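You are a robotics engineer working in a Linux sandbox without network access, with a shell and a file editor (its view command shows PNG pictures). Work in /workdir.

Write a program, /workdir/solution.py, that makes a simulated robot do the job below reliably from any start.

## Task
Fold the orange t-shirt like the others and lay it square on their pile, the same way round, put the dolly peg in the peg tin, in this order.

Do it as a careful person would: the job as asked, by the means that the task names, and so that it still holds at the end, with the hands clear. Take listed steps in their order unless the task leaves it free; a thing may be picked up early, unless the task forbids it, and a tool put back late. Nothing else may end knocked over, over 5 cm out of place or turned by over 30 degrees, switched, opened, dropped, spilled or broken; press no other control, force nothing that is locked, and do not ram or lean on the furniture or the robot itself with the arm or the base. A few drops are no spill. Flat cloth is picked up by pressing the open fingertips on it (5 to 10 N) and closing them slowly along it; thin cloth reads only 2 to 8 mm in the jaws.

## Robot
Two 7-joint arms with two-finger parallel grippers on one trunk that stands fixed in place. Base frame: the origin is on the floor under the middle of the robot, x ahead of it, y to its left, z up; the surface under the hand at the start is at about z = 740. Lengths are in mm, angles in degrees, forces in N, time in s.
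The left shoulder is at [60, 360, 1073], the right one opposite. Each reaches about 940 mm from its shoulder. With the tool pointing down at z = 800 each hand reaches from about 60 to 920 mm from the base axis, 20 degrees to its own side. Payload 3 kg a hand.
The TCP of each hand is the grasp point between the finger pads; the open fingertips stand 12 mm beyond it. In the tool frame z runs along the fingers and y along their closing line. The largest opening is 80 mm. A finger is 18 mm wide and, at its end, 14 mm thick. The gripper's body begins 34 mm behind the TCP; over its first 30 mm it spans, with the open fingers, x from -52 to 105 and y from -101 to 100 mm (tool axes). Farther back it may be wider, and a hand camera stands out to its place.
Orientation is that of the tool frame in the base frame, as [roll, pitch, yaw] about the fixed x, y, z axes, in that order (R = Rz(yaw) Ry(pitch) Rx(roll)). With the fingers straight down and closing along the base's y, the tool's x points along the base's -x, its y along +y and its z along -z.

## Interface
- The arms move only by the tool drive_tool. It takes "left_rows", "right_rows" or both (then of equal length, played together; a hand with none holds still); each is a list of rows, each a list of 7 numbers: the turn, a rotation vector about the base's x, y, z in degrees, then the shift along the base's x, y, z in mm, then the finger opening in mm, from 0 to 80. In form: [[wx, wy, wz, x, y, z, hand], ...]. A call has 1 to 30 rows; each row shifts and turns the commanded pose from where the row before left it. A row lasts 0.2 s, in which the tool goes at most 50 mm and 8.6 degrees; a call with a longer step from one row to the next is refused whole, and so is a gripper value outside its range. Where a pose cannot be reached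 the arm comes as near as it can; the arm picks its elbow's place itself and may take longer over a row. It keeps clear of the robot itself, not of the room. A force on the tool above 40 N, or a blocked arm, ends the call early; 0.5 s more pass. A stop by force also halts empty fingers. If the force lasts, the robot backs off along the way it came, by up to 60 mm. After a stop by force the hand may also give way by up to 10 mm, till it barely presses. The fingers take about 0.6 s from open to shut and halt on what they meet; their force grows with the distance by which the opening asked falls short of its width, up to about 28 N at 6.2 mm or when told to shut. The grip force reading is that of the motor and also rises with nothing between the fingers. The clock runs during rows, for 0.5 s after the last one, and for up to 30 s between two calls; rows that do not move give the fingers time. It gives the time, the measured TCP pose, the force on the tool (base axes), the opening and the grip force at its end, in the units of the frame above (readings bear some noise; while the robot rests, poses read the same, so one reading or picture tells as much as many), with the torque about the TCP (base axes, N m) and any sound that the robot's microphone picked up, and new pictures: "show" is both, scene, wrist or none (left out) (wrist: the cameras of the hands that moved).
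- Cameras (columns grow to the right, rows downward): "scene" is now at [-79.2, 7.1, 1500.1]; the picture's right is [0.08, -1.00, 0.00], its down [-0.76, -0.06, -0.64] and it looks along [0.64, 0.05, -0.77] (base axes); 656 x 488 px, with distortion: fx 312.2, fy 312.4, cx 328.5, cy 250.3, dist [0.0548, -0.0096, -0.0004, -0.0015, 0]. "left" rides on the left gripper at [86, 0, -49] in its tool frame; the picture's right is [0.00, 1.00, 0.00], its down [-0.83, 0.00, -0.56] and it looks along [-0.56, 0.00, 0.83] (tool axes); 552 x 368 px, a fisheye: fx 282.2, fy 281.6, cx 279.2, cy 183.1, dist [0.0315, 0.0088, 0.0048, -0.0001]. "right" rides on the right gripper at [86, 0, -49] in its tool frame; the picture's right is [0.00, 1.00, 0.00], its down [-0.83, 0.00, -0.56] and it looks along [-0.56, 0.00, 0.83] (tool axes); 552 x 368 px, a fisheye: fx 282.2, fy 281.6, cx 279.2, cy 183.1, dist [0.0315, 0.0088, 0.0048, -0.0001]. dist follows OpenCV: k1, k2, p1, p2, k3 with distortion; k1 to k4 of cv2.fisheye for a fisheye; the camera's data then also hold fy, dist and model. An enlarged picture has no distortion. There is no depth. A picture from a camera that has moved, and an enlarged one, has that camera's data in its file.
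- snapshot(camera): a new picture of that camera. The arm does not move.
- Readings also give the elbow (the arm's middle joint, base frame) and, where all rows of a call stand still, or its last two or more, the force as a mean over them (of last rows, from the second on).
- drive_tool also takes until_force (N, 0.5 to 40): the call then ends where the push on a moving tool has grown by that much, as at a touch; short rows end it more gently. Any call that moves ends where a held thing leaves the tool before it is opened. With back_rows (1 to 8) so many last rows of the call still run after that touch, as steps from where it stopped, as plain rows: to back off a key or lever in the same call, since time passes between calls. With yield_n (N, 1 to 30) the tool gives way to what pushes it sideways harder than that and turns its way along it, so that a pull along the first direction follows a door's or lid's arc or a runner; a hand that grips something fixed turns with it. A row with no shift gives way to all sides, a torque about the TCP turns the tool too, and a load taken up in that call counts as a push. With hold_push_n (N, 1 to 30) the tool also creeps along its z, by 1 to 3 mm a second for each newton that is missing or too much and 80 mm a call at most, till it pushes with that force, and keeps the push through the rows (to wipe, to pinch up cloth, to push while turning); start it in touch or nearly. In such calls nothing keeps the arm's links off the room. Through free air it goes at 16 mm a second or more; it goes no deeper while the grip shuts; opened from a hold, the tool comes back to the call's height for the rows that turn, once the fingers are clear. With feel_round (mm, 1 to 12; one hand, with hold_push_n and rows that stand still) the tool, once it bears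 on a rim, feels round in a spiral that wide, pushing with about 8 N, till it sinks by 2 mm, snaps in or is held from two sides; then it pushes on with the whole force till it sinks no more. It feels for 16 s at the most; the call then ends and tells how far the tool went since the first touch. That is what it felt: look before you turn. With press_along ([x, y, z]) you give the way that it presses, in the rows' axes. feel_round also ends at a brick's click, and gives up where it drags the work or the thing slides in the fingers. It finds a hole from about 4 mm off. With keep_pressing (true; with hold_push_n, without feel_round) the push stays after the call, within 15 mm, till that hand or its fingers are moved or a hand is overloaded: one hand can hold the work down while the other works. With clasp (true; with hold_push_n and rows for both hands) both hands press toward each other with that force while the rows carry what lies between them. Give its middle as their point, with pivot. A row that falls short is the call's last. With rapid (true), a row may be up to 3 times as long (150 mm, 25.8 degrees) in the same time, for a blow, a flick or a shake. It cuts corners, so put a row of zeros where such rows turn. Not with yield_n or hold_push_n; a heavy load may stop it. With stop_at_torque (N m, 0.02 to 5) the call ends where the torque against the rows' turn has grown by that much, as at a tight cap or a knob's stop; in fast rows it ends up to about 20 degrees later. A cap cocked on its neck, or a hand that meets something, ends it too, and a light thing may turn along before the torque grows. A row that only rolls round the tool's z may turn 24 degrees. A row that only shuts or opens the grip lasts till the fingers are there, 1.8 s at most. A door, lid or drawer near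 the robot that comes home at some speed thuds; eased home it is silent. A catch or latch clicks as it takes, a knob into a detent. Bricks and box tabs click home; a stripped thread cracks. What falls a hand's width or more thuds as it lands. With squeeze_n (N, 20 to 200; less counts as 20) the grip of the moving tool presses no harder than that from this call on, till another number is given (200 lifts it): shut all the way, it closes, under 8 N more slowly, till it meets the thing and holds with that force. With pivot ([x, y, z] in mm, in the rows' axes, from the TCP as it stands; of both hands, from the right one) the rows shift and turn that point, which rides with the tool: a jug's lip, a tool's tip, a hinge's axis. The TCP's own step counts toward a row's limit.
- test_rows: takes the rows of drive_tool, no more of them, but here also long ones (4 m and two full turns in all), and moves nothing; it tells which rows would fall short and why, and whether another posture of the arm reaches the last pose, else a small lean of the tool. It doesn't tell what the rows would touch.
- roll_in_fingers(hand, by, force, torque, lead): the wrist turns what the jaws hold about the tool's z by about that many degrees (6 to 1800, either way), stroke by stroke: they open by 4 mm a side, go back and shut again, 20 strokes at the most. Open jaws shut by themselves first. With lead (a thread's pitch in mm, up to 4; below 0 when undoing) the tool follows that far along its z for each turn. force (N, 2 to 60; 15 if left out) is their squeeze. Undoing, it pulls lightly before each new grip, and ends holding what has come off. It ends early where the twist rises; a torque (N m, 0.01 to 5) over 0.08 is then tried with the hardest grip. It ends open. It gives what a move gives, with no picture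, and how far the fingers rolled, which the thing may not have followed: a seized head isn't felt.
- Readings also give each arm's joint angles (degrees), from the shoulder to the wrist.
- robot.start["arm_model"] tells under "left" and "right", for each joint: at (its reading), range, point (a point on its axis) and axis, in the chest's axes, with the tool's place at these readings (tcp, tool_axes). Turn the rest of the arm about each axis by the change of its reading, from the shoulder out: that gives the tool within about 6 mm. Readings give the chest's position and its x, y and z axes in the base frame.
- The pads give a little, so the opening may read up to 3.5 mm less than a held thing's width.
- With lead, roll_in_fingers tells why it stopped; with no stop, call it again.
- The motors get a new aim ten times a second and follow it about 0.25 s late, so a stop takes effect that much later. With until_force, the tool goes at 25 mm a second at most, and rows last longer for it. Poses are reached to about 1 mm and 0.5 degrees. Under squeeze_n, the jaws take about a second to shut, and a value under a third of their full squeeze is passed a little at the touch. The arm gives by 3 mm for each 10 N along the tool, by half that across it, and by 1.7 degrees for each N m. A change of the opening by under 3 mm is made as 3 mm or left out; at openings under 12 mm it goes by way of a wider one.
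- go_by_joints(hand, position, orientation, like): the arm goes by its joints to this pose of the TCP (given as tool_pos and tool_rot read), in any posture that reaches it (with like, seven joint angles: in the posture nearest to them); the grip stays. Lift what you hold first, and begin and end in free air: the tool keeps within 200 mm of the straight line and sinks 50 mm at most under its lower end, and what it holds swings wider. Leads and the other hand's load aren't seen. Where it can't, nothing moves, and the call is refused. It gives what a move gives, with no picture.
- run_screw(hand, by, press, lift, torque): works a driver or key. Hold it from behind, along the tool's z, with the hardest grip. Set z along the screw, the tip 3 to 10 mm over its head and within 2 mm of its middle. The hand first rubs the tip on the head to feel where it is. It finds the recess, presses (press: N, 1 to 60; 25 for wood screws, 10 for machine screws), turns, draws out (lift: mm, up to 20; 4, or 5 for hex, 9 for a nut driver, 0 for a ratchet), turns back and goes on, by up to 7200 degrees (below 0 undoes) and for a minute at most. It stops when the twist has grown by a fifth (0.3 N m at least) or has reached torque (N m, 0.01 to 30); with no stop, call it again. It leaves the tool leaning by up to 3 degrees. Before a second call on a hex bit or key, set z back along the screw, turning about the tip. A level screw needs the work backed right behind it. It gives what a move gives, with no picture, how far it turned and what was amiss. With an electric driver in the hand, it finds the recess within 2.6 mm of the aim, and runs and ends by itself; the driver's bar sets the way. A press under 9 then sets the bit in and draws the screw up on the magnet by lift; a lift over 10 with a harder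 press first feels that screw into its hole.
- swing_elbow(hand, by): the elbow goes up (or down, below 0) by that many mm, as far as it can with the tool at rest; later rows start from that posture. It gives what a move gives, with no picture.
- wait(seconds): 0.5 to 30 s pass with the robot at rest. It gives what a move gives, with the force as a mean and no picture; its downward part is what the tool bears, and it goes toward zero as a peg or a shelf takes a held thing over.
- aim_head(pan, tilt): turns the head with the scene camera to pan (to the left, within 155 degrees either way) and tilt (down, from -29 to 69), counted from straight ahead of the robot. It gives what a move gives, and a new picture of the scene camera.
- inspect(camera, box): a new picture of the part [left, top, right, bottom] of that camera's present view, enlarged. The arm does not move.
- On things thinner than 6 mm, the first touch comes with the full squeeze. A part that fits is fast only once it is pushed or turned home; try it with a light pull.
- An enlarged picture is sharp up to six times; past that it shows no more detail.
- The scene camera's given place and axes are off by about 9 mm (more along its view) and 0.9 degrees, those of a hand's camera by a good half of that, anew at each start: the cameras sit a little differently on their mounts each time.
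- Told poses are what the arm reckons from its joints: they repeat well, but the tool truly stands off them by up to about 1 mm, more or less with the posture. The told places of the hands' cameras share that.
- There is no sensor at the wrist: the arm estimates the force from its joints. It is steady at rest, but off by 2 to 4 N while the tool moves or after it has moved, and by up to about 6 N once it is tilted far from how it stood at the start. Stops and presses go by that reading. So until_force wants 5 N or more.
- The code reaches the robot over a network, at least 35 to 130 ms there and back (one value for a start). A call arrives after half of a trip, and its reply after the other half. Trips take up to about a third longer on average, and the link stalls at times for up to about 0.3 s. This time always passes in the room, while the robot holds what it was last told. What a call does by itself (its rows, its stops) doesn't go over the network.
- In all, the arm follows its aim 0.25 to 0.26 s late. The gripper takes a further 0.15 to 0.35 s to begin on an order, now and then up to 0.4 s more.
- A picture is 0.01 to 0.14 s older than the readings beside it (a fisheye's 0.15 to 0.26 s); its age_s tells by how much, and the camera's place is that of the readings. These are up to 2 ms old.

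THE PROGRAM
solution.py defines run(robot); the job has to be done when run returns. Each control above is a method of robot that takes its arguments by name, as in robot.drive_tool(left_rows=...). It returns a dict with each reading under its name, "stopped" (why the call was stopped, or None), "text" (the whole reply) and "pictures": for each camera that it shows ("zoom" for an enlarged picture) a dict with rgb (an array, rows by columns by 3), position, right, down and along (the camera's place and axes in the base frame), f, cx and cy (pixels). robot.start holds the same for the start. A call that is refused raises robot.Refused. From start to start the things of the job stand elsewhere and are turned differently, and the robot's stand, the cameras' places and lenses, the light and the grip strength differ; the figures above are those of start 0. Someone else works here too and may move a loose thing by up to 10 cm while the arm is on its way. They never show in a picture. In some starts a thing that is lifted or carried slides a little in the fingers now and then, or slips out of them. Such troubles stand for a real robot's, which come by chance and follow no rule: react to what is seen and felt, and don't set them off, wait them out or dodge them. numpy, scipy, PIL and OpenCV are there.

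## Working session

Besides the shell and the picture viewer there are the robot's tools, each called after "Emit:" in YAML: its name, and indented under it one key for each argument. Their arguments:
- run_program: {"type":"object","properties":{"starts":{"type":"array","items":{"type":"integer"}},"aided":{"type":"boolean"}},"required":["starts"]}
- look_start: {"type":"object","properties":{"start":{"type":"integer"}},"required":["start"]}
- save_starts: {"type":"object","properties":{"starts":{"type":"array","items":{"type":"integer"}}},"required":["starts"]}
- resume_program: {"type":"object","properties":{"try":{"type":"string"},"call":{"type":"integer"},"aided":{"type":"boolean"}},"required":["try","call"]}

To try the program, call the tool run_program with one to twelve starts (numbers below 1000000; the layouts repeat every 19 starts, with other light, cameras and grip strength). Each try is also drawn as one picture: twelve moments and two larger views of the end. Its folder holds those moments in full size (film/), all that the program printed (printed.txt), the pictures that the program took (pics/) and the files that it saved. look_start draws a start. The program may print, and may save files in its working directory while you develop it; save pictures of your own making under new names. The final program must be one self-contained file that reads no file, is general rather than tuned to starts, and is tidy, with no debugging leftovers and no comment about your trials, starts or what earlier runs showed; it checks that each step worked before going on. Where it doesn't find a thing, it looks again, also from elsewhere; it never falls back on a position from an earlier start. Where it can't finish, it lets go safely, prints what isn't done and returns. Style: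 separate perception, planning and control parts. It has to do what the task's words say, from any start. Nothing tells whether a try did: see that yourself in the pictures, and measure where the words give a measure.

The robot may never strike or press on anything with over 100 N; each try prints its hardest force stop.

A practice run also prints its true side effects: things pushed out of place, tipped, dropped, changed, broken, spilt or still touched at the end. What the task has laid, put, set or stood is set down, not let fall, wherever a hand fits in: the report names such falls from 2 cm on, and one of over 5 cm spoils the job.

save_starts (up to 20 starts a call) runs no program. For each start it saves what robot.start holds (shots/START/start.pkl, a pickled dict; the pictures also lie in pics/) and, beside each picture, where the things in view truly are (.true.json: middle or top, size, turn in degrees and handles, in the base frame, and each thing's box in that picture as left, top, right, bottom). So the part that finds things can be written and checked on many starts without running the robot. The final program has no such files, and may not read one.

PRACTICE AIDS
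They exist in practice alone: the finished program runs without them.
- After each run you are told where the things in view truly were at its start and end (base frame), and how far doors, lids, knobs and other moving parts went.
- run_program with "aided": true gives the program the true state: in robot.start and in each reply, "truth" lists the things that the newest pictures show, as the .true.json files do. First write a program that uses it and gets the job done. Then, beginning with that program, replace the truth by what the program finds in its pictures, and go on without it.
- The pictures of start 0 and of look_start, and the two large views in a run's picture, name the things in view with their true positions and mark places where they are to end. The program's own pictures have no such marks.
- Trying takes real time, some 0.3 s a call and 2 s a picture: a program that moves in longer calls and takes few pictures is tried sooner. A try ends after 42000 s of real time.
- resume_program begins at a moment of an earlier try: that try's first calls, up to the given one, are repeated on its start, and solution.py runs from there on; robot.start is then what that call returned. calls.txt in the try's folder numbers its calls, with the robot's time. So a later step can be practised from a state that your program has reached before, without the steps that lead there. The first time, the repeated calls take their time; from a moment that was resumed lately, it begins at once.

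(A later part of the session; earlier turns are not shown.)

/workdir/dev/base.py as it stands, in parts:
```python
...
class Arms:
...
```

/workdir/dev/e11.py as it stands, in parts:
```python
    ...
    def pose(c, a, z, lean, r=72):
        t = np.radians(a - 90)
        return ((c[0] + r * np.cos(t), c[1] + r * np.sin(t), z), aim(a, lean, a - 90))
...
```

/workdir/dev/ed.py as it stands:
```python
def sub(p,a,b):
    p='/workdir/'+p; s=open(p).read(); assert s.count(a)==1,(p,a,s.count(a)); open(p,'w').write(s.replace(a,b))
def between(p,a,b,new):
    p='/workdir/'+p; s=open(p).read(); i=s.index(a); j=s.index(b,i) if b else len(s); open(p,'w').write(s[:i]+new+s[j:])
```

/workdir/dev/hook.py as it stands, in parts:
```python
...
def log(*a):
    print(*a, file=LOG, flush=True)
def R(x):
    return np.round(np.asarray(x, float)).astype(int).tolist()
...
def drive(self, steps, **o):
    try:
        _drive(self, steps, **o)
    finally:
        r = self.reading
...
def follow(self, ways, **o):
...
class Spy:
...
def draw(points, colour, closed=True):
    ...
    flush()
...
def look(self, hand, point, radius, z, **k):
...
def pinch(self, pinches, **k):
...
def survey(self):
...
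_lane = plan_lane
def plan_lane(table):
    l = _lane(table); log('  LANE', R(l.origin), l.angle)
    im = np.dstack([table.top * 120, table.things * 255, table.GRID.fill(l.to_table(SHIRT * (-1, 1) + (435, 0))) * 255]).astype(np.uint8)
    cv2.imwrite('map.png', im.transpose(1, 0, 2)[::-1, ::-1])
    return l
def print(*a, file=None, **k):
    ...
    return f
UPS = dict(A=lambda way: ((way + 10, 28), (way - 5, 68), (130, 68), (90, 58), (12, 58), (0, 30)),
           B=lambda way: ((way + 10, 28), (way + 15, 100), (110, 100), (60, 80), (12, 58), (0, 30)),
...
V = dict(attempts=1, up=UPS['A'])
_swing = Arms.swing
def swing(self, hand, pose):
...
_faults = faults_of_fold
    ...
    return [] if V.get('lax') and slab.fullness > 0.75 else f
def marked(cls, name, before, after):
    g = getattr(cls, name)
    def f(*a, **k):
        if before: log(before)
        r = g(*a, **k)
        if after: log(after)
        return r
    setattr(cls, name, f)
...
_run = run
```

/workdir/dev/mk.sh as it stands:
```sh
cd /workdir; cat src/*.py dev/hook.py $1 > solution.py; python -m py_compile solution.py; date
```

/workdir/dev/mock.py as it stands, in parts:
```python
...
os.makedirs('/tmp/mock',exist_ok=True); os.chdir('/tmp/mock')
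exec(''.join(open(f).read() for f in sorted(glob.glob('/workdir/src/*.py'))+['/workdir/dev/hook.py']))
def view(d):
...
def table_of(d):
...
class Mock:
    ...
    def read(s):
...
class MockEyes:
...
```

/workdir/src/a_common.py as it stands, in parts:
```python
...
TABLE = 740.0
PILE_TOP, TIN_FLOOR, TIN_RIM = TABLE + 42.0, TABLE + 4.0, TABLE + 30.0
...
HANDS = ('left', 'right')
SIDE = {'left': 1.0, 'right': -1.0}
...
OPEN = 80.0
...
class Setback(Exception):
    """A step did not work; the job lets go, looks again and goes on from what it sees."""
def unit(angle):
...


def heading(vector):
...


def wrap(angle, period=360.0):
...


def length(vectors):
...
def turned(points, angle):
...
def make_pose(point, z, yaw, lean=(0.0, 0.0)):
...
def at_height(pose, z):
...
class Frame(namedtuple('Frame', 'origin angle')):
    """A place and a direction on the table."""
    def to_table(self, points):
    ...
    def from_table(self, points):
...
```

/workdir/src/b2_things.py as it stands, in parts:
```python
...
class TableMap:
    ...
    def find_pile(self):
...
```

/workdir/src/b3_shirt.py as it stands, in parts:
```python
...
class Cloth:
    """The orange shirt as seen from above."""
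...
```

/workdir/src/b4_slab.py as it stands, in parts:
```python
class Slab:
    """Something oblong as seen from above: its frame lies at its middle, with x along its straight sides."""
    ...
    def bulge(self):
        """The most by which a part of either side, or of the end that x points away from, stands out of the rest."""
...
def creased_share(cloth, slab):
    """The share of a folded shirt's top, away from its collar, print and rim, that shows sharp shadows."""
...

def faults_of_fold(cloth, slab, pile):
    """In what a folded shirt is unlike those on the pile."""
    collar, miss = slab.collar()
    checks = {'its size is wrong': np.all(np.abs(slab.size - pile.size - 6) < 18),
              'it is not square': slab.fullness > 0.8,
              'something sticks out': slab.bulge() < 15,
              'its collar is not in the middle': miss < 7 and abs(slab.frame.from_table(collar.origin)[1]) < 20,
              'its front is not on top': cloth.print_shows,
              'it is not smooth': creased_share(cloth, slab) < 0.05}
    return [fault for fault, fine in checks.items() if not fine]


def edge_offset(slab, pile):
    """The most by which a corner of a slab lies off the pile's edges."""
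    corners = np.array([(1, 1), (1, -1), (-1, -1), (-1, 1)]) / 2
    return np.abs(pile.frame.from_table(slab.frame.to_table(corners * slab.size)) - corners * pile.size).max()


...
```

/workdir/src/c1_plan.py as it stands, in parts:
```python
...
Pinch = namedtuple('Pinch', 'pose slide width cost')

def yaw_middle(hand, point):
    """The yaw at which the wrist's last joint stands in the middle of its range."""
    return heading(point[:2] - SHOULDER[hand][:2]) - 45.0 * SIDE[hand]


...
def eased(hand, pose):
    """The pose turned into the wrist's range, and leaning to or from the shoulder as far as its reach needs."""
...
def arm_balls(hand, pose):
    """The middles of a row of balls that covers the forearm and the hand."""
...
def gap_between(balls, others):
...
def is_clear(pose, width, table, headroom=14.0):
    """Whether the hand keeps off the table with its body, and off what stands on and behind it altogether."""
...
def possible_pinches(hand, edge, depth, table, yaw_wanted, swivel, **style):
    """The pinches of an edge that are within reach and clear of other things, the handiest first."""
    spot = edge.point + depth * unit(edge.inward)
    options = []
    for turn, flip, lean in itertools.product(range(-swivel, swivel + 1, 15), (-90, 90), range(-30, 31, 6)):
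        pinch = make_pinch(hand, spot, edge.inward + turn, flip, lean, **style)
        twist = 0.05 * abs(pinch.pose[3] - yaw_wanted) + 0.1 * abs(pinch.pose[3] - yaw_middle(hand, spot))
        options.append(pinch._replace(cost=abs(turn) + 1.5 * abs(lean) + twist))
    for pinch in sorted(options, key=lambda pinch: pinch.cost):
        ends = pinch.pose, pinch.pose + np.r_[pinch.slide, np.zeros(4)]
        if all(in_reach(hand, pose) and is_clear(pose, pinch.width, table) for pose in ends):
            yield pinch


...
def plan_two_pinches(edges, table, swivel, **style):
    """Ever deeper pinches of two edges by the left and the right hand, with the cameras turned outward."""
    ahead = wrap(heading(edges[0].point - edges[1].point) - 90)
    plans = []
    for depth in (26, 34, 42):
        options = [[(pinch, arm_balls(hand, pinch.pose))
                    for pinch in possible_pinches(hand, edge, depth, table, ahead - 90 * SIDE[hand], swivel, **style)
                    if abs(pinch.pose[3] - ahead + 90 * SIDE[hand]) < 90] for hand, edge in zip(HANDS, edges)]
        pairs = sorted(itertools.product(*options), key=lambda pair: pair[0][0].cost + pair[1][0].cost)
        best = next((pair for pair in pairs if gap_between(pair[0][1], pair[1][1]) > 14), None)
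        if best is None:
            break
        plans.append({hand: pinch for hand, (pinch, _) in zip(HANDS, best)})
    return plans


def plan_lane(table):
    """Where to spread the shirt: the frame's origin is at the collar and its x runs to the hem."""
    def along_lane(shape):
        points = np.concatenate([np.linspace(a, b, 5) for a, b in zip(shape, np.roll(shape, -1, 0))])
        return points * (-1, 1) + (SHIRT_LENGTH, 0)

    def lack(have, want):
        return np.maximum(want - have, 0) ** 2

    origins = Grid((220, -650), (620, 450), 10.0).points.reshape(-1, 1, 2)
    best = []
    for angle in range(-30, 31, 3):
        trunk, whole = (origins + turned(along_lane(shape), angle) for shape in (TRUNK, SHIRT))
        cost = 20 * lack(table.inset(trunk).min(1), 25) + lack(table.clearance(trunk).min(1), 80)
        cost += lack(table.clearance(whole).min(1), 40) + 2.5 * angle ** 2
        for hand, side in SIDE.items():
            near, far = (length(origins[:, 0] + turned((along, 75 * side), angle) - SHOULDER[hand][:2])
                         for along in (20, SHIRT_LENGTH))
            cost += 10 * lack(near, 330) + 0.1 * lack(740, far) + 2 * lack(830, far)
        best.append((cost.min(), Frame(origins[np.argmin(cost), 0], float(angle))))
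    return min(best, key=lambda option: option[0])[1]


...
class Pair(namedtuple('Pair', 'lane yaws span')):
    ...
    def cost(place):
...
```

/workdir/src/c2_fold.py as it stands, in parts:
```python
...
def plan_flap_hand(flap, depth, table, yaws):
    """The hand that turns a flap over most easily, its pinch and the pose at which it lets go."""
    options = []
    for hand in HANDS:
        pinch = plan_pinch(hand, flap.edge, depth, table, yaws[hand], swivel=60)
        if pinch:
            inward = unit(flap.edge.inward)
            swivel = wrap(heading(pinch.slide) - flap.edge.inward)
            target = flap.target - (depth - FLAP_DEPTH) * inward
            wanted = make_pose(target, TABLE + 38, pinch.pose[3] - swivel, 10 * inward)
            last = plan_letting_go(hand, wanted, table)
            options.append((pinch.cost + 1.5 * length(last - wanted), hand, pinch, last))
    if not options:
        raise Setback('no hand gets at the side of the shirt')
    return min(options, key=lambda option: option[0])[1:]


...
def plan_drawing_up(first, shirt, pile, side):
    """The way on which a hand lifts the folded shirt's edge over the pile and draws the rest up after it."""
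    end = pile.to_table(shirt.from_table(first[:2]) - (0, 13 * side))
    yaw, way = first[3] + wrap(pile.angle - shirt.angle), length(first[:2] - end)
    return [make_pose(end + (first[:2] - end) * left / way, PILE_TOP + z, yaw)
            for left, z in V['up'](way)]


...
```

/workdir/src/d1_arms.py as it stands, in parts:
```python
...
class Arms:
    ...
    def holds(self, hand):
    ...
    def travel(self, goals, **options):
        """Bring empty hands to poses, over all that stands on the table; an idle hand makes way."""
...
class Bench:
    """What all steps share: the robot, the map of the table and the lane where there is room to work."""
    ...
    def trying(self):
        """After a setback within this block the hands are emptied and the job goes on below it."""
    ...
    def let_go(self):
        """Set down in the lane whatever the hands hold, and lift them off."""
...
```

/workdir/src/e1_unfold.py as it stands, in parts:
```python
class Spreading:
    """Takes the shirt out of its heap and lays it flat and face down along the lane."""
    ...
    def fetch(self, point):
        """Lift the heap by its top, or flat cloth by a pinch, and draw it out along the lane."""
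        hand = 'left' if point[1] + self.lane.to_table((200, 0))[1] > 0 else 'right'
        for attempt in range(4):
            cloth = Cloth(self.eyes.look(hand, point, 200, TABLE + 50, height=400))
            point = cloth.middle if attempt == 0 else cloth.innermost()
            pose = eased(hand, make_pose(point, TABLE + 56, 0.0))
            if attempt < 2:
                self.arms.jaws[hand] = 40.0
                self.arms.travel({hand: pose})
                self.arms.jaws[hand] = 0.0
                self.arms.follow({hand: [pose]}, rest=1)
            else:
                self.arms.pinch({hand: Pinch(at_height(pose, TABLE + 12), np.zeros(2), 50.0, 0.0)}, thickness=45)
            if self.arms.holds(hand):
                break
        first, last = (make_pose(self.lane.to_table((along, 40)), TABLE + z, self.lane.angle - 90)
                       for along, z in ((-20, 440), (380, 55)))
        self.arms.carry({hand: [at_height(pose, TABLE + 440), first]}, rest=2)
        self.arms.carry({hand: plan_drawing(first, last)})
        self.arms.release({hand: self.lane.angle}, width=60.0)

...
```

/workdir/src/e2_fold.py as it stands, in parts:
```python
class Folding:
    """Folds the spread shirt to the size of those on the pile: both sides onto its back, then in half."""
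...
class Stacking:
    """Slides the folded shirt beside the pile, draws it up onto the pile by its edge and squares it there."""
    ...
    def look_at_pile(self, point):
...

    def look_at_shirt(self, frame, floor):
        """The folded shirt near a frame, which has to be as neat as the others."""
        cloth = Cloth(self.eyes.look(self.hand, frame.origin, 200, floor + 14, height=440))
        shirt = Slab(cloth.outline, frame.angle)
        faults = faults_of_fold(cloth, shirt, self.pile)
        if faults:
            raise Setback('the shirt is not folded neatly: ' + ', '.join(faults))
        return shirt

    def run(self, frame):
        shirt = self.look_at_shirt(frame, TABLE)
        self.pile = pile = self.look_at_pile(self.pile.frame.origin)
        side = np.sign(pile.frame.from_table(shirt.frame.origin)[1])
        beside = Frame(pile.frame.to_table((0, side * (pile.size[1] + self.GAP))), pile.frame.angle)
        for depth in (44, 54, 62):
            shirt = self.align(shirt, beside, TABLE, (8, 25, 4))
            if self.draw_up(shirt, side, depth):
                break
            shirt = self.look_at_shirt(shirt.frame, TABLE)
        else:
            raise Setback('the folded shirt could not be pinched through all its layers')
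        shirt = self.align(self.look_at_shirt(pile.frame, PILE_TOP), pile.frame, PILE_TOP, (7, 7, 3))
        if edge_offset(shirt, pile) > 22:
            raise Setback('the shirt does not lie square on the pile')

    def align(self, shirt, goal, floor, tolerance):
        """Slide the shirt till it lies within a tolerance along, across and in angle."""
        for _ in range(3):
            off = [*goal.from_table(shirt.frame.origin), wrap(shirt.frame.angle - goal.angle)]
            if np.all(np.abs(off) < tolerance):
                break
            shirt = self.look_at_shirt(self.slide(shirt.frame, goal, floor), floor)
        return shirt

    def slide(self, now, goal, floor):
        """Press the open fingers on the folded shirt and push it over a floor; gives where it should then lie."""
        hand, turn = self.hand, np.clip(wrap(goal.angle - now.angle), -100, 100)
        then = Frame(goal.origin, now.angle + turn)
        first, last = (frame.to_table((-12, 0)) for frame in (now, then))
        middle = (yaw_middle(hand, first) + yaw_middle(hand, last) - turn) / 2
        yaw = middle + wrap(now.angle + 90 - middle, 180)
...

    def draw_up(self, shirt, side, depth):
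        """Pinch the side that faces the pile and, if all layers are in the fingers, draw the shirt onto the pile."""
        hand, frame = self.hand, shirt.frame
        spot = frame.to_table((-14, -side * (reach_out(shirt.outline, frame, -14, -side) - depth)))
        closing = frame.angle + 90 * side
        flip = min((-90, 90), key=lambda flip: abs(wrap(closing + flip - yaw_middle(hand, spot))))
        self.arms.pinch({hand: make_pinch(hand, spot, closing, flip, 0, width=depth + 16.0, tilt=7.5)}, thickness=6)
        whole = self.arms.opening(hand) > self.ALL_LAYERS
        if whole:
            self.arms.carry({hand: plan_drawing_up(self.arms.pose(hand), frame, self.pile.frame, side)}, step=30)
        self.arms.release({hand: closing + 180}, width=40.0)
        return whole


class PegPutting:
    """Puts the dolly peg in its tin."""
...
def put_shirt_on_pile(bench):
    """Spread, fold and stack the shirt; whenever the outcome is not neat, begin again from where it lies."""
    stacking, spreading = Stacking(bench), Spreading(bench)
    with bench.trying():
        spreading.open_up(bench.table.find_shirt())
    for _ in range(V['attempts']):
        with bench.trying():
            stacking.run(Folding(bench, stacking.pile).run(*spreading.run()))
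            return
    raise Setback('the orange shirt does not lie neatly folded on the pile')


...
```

View /workdir/pics/a.png

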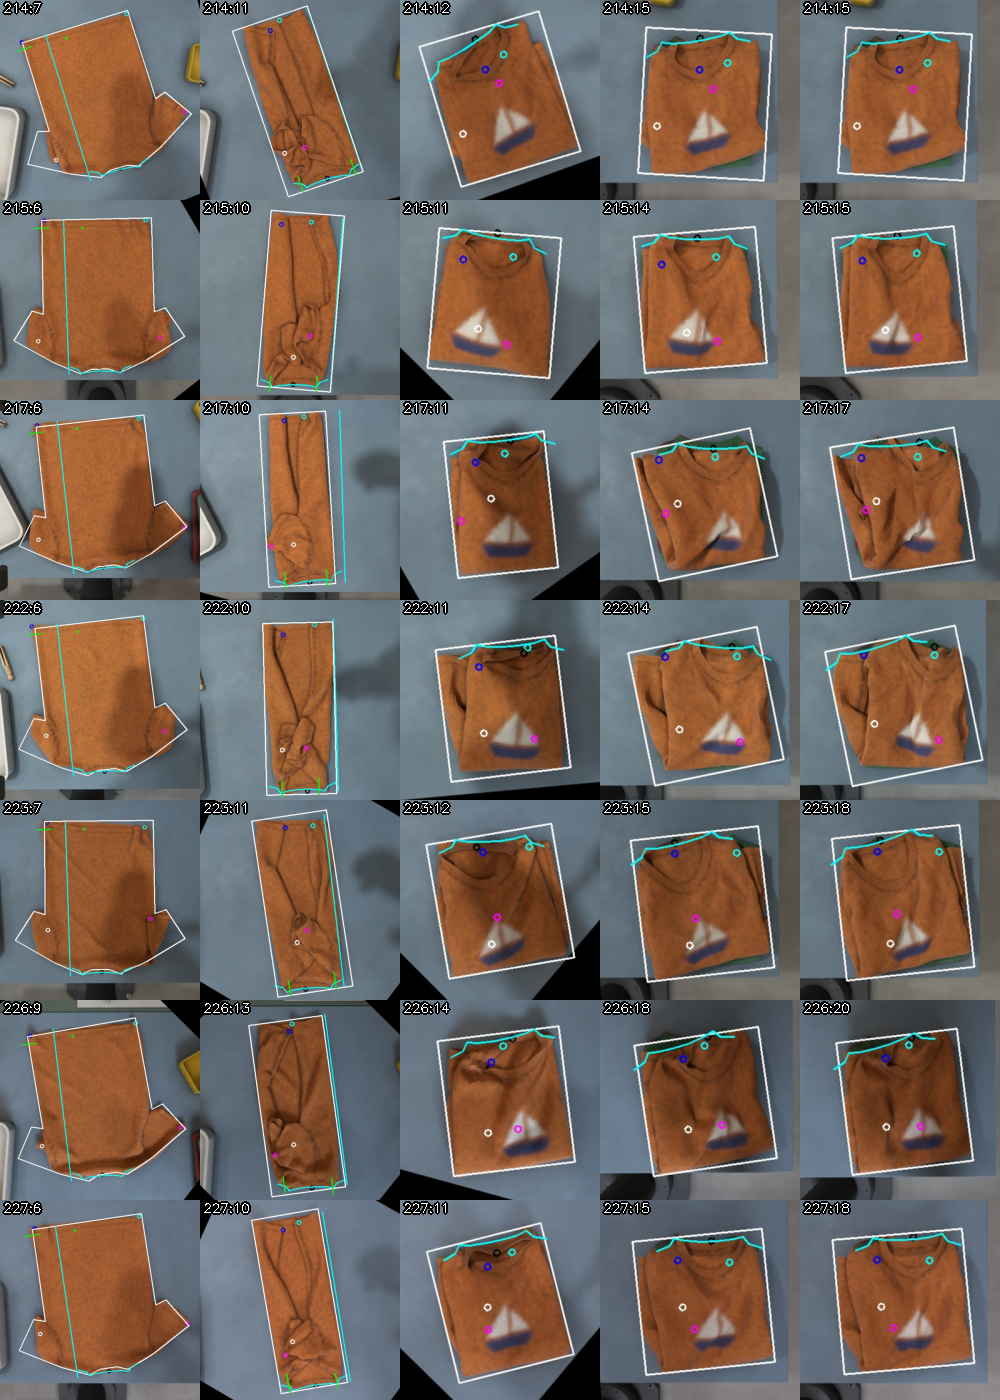

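```bash
cd /workdir && python - <<'E'
exec(open('dev/ed.py').read())
# pinch planning
sub('src/c1_plan.py','(-90, 90), range(-30, 31, 6)):\n        pinch = make_pinch','(-90, 90), range(-30, 31, 3)):\n        pinch = make_pinch')
sub('src/c1_plan.py','is_clear(pose, pinch.width, table) for pose in ends','is_clear(pose, pinch.width, table, headroom=9.0) for pose in ends')
between('src/c1_plan.py','        options = [[(pinch, arm_balls','def plan_lane','''        lefts, rights = ([pinch for pinch in possible_pinches(hand, edge, depth, table, outward[hand], swivel, **style)
                          if abs(pinch.pose[3] - outward[hand]) < 90] for hand, edge in zip(HANDS, edges))
        balls = [arm_balls('right', right.pose) for right in rights]
        options = []
        for left in lefts:
            own = arm_balls('left', left.pose)
            options += [(left.cost + right.cost + 2 * max(38 - gap, 0), left, right)
                        for right, others in zip(rights, balls) if (gap := gap_between(own, others)) > 14]
        if not options:
            break
        plans.append(dict(zip(HANDS, cheapest(options))))
    return plans


''')
sub('src/c1_plan.py','''    ahead = wrap(heading(edges[0].point - edges[1].point) - 90)
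''','''    outward = {hand: wrap(heading(edges[0].point - edges[1].point) - 90) - 90 * side for hand, side in SIDE.items()}
''')
sub('src/c1_plan.py','def yaw_middle(','''def cheapest(options):
    """Of tuples that begin with a cost, the rest of the one that costs least."""
    return min(options, key=lambda option: option[0])[1:]


def yaw_middle(''')
sub('src/c1_plan.py','''        best.append((cost.min(), Frame(origins[np.argmin(cost), 0], float(angle))))
    return min(best, key=lambda option: option[0])[1]''','''        best.append((cost.min(), origins[np.argmin(cost), 0], float(angle)))
    return Frame(*cheapest(best))''')
s=open('src/c2_fold.py').read().replace('return min(options, key=lambda option: option[0])[1:]','return cheapest(options)'); open('src/c2_fold.py','w').write(s)
# drawing up and squaring
sub('src/c2_fold.py',"""            for left, z in V['up'](way)]
""","""            for left, z in ((way + 10, 28), (way - 5, 84), (125, 84), (90, 55), (12, 55), (0, 30))]


def plan_squaring(shirt, before, pile):
    \"\"\"Where to press on the corners at the fold, and how to push them, to give the shirt the shape it had before.\"\"\"
    pushes = []
    for diagonal in unit(pile.angle + np.array([225, 135])).T:
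        want, have = (outline[np.argsort(outline @ diagonal)[-15:]].mean(0)
                      for outline in (pile.to_table(before.frame.from_table(before.outline)), shirt.outline))
        if length(want - have) > 10:
            pushes.append((have - 36 * diagonal, want - have + 5 * unit(heading(want - have))))
    return pushes
""")
between('src/b4_slab.py','def faults_of_fold','def edge_offset','''def faults_of_fold(cloth, slab, pile, slack):
    """In what a folded shirt is unlike those on the pile; a slack of 0 asks for the best, one of 1 for what will do."""
    collar, miss = slab.collar()
    aside = abs(slab.frame.from_table(collar.origin)[1])
    checks = {'its size is wrong': np.all(np.abs(slab.size - pile.size - 6 - 4 * slack) < 18 + 5 * slack),
              'it is not square': slab.fullness > 0.82 - 0.03 * slack,
              'something sticks out': slab.bulge() < 12 + 4 * slack,
              'its collar is not in the middle': miss < 7 and aside < 15 + 11 * slack,
              'its front is not on top': cloth.print_shows,
              'it is not smooth': creased_share(cloth, slab) < 0.05 + 0.04 * slack}
    return [fault for fault, fine in checks.items() if not fine]


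''')
between('src/e2_fold.py','    def look_at_shirt','    def draw_up','''    def look_at_shirt(self, frame, floor):
        """The folded shirt near a frame: its cloth and its shape."""
        cloth = Cloth(self.eyes.look(self.hand, frame.origin, 200, floor + 14, height=440))
        return cloth, Slab(cloth.outline, frame.angle)

    def judge(self, cloth, shirt, slack):
        faults = faults_of_fold(cloth, shirt, self.pile, slack)
        if faults:
            raise Setback('the shirt is not folded neatly: ' + ', '.join(faults))
        return shirt

    def run(self, frame, slack):
        shirt = self.judge(*self.look_at_shirt(frame, TABLE), 1.0)
        self.pile = pile = self.look_at_pile(self.pile.frame.origin)
        side = np.sign(pile.frame.from_table(shirt.frame.origin)[1])
        beside = Frame(pile.frame.to_table((0, side * (pile.size[1] + self.GAP))), pile.frame.angle)
        for depth in (44, 54, 62):
            shirt = self.judge(*self.bring_to(beside, shirt), slack)
            if self.draw_up(shirt, side, depth):
                return self.square(shirt)
            shirt = self.look_at_shirt(shirt.frame, TABLE)[1]
        raise Setback('the folded shirt could not be pinched through all its layers')

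    def bring_to(self, goal, shirt):
        """Slide the shirt over the table till it lies near a frame; gives how it is last seen."""
        for _ in range(3):
            turn = np.clip(wrap(goal.angle - shirt.frame.angle), -100, 100)
            then = Frame(goal.origin, shirt.frame.angle + turn)
            first, last = (frame.to_table((-12, 0)) for frame in (shirt.frame, then))
            self.push(first, last - first, shirt.frame.angle + 90, turn, TABLE, jaws=OPEN, force=8, step=20)
            cloth, shirt = self.look_at_shirt(then, TABLE)
            off = [*goal.from_table(shirt.frame.origin), wrap(shirt.frame.angle - goal.angle)]
            if np.all(np.abs(off) < (12, 25, 4)):
                break
        return cloth, shirt

    def square(self, before):
        """Push the corners that lag behind into their places, and see that the shirt lies neatly on the pile."""
        cloth, shirt = self.look_at_shirt(self.pile.frame, PILE_TOP)
        for _ in range(2):
            pushes = plan_squaring(shirt, before, self.pile.frame)
            if not pushes:
                break
            for spot, shift in pushes:
                self.push(spot, shift, heading(shift), 0.0, PILE_TOP, jaws=20.0, force=6, step=8)
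            cloth, shirt = self.look_at_shirt(self.pile.frame, PILE_TOP)
        if edge_offset(self.judge(cloth, shirt, 1.0), self.pile) > 24:
            raise Setback('the shirt does not lie square on the pile')

    def push(self, spot, shift, across, turn, floor, jaws, force, step):
        """Press the fingers on the folded shirt, side by side across a direction, and shift and turn them."""
        arms, hand = self.arms, self.hand
        middle = (yaw_middle(hand, spot) + yaw_middle(hand, spot + shift) - turn) / 2
        yaw = middle + wrap(across - middle, 180)
        arms.jaws[hand] = jaws
        arms.travel({hand: eased(hand, make_pose(spot, floor + 27, yaw))})
        arms.drive({hand: [[0.0] * 6 + [jaws]] * 8}, hold_push_n=force)
        arms.follow({hand: [eased(hand, make_pose(spot + shift, min(arms.pose(hand)[2], floor + 21), yaw + turn))]},
                    step=step, rest=1, hold_push_n=force)

''')
between('src/e2_fold.py',"    for _ in range(V['attempts']):",None,'''    for slack in (0.0, 0.2, 0.4, 0.6, 0.8, 1.0, 1.0):
        with bench.trying():
            return stacking.run(Folding(bench, stacking.pile).run(*spreading.run()), slack)
    raise Setback('the orange shirt does not lie neatly folded on the pile')


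def run(robot):
    try:
        bench = Bench(robot)
    except Setback as setback:
        print(f'Not done: neither the shirt nor the peg, because {setback}')
        return
    for step in (put_shirt_on_pile, lambda bench: PegPutting(bench).run()):
        try:
            step(bench)
        except Setback as setback:
            bench.let_go()
            print(f'Not done: {setback}')
            with suppress(Setback):
                bench.table = bench.eyes.survey()
    with suppress(Setback):
        bench.arms.travel({})
''')
between('src/e1_unfold.py','            if attempt < 2:\n','            if self.arms.holds(hand):\n                break','''            floor = PILE_TOP if length(point - self.table.find_pile()) < 115 else TABLE
            if attempt < 2 and floor == TABLE:
                self.arms.jaws[hand] = 40.0
                self.arms.travel({hand: pose})
                self.arms.jaws[hand] = 0.0
                self.arms.follow({hand: [pose]}, rest=1)
            else:
                self.arms.pinch({hand: Pinch(at_height(pose, floor + 12), np.zeros(2), 50.0, 0.0)}, thickness=45)
''')
# hooks
between('dev/hook.py','UPS = dict(','_swing = Arms.swing','V = {}\n')
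between('dev/hook.py','def faults_of_fold','def marked','''def faults_of_fold(cloth, slab, pile, slack):
    f = _faults(cloth, slab, pile, slack); log('  JUDGE', slack, f)
    return [] if V.get('lax') and slab.fullness > 0.75 else f
_shirt = Stacking.look_at_shirt
def look_at_shirt(self, frame, floor):
    cloth, slab = _shirt(self, frame, floor); c, m = slab.collar(); pile = self.pile
    log('  FOLD', R(slab.size), 'full %.3f bulge %.0f collar %.1f y%.0f creased %.3f' % (slab.fullness, slab.bulge(), m, slab.frame.from_table(c.origin)[1], creased_share(cloth, slab)),
        'off', R(pile.frame.from_table(slab.frame.origin)), '%.1f' % wrap(slab.frame.angle - pile.frame.angle), 'edge %.0f' % edge_offset(slab, pile),
        *['neck %s' % R(slab.frame.from_table(t['neck'][:2])) for t in self.arms.robot.truth or [] if 'orange' in t['name']])
    return cloth, slab
Stacking.look_at_shirt = look_at_shirt
_squaring = plan_squaring
def plan_squaring(shirt, before, pile):
    p = _squaring(shirt, before, pile)
    for a, b in p: draw([a, a + b], (0, 255, 0)); log('  FOLD push', R(pile.from_table(a)), R(turned(b, -pile.angle)))
    return p
''')
E
sed -i 's/"SHORT\\|REFUSED\\|PRINT\\|Error\\|FOLD/"SHORT\\|REFUSED\\|PRINT\\|Error\\|STRIP\\|FOLD/' dev/fold.sh
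cat > dev/t9.py <<'E'
def run(robot):
    _run(Spy(robot))
E
cat > /tmp/q.py <<'E'
exec(open('/workdir/dev/mock.py').read())
import builtins
P=builtins.print
V['lax']=True; Mock.truth=None
for s,ns in ((227,(1,6,7,8,9,10,11,12,13,15,16,17,18,18)),(212,(1,6,7,8,9,10)),(213,(1,7,8,9,10,11)),(225,(1,6,7,8,9,10)),(214,(1,7,8,9,10,11,12,13,14,15,15,15))):
    d=f'031_start{s}'; b=Bench.__new__(Bench); b.arms=Arms(Mock()); b.table=table_of(d); b.lane=plan_lane(b.table)
    b.eyes=MockEyes(d,ns); b.eyes.glance=b.eyes.look
    K=Stacking(b); t=time.time()
    try:
        f=Folding(b,K.pile).run(*Spreading(b).run()); P(s,f,time.time()-t)
        b.arms.robot.held=7
        K.run(f,0)
    except (Setback,StopIteration) as e: P('->',e)
E
python /tmp/q.py; grep "halve\|FOLD\|square\|draw_up" /tmp/mock/log.txt | cut -c1-200 | head -60
```

```text
227 Frame(origin=array([748.5, -21.8]), angle=np.float64(9.766532723904637)) 6.1123716831207275
-> the shirt does not lie square on the pile
212 Frame(origin=array([ 678.9, -257.6]), angle=np.float64(22.638553815961156)) 6.636001110076904
-> 
Setback: the orange shirt is not in sight
-> 
-> 
214 Frame(origin=array([673.3, -93.3]), angle=np.float64(18.740789160212444)) 4.062873363494873
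t=0/10 halve.carry l[747, 38, 778, -80, -4, 14] f[0, 0, 0] w2.4 g25 r[778, -78, 778, 100, 4, -14] f[0, 0, 0] w2.4 g25 
t=0/10 halve.release l[747, 38, 778, -80, -4, 14] f[0, 0, 0] w25.0 g25 r[778, -78, 778, 100, 4, -14] f[0, 0, 0] w25.0 g25 
t=0/10 halve.release l[771, 42, 846, -80, -4, 14] f[0, 0, 0] w25.0 g25 r[802, -74, 846, 100, 2, -15] f[0, 0, 0] w25.0 g25 
  FOLD [216, 188] full 0.874 bulge 7 collar 4.0 y-14 creased 0.012 off [181, 417] 13.2 edge 444
  FOLD [220, 187] full 0.866 bulge 8 collar 4.9 y-8 creased 0.024 off [11, 283] -1.6 edge 290
t=0/12 draw_up.pinch.pinch r[492, -218, 764, -1, 0, -7] f[0, 0, 0] w7.0 g25 
t=0/12 draw_up.pinch.pinch r[492, -218, 764, -1, 0, -7] f[0, 0, 0] w7.0 g25 
t=0/12 f.draw_up.carry r[488, -514, 812, 1, 0, 0] f[0, 0, 0] w7.0 g25 
t=0/12 f.draw_up.release r[488, -514, 812, 1, 0, 0] f[0, 0, 0] w40.0 g25 
t=0/12 f.draw_up.release r[488, -538, 880, 1, 0, 0] f[0, 0, 0] w40.0 g25 
  FOLD [215, 208] full 0.856 bulge 8 collar 2.9 y-18 creased 0.021 off [-1, 5] 4.8 edge 28
  FOLD push [-60, -76] [-25, 20]
t=0/12 square.push.travel r[442, -527, 809, -39, 0, 0] f[0, 0, 0] w20.0 g25 
t=0/12 f.square.push r[442, -527, 809, -39, 0, 0] f[0, 0, 0] w20.0 g25 
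t=0/12 f.square.push r[417, -507, 803, -39, 0, 0] f[0, 0, 0] w20.0 g25 
  FOLD [215, 208] full 0.862 bulge 7 collar 3.2 y-20 creased 0.032 off [-2, 4] 4.7 edge 27
  FOLD push [-63, -76] [-22, 21]
t=0/13 square.push.travel r[439, -527, 809, -42, 0, 0] f[0, 0, 0] w20.0 g25 
t=0/13 f.square.push r[439, -527, 809, -42, 0, 0] f[0, 0, 0] w20.0 g25 
t=0/13 f.square.push r[417, -507, 803, -42, 0, 0] f[0, 0, 0] w20.0 g25 
  FOLD [216, 208] full 0.864 bulge 6 collar 3.4 y-20 creased 0.035 off [-1, 4] 4.4 edge 27
t=0/24 halve.carry l[663, -197, 778, -67, -6, 12] f[0, 0, 0] w2.4 g25 r[715, -313, 778, 113, 5, -11] f[0, 0, 0] w2.4 g25 
t=0/24 halve.release l[663, -197, 778, -67, -6, 12] f[0, 0, 0] w25.0 g25 r[715, -313, 778, 113, 5, -11] f[0, 0, 0] w25.0 g25 
t=0/24 halve.release l[685, -188, 846, -67, -6, 12] f[0, 0, 0] w25.0 g25 r[737, -304, 846, 113, 5, -11] f[0, 0, 0] w25.0 g25 
t=0/75 halve.carry l[659, -33, 778, -71, -3, 8] f[0, 0, 0] w2.4 g25 r[706, -163, 778, 109, 3, -8] f[0, 0, 0] w2.4 g25 
t=0/75 halve.release l[659, -33, 778, -71, -3, 8] f[0, 0, 0] w25.0 g25 r[706, -163, 778, 109, 3, -8] f[0, 0, 0] w25.0 g25 
t=0/75 halve.release l[682, -25, 846, -71, -3, 8] f[0, 0, 0] w25.0 g25 r[728, -155, 846, 109, 3, -8] f[0, 0, 0] w25.0 g25 
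  FOLD [234, 199] full 0.831 bulge 11 collar 3.6 y24 creased 0.005 off [204, 446] 18.4 edge 489
  FOLD [232, 199] full 0.829 bulge 12 collar 3.2 y22 creased 0.010 off [3, 281] -0.9 edge 293
t=0/77 draw_up.pinch.pinch r[391, -338, 764, -3, 0, -7] f[0, 0, 0] w7.0 g25 
t=0/77 draw_up.pinch.pinch r[391, -338, 764, -3, 0, -7] f[0, 0, 0] w7.0 g25 
t=0/77 f.draw_up.carry r[380, -632, 812, -2, 0, 0] f[0, 0, 0] w7.0 g25 
t=0/77 f.draw_up.release r[380, -632, 812, -2, 0, 0] f[0, 0, 0] w40.0 g25 
t=0/77 f.draw_up.release r[379, -656, 880, -2, 0, 0] f[0, 0, 0] w40.0 g25 
  FOLD [234, 202] full 0.761 bulge 20 collar 2.9 y20 creased 0.001 off [0, -3] -1.5 edge 17
  FOLD push [-42, -72] [-42, 1]
t=0/77 square.push.travel r[351, -633, 809, -3, 0, 0] f[0, 0, 0] w20.0 g25 
t=0/77 f.square.push r[351, -633, 809, -3, 0, 0] f[0, 0, 0] w20.0 g25 
t=0/77 f.square.push r[309, -630, 803, -3, 0, 0] f[0, 0, 0] w20.0 g25 
  FOLD [234, 202] full 0.761 bulge 20 collar 2.9 y20 creased 0.001 off [0, -3] -1.5 edge 17
  FOLD push [-42, -72] [-42, 1]
t=0/77 square.push.travel r[351, -633, 809, -3, 0, 0] f[0, 0, 0] w20.0 g25 
t=0/77 f.square.push r[351, -633, 809, -3, 0, 0] f[0, 0, 0] w20.0 g25 
t=0/77 f.square.push r[309, -630, 803, -3, 0, 0] f[0, 0, 0] w20.0 g25 
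  FOLD [234, 202] full 0.761 bulge 20 collar 2.9 y20 creased 0.001 off [0, -3] -1.5 edge 17
  JUDGE 1.0 ['it is not square', 'something sticks out']
```

```bash
cd /workdir && sh dev/mk.sh dev/t9.py; df -h . | tail -1; free -m
```

```text
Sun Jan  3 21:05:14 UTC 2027
/dev/vda        252G  2.9G   79G   4% /
               total        used        free      shared  buff/cache   available
Mem:            3984         342        3288          13         576        3642
Swap:              0           0           0
```

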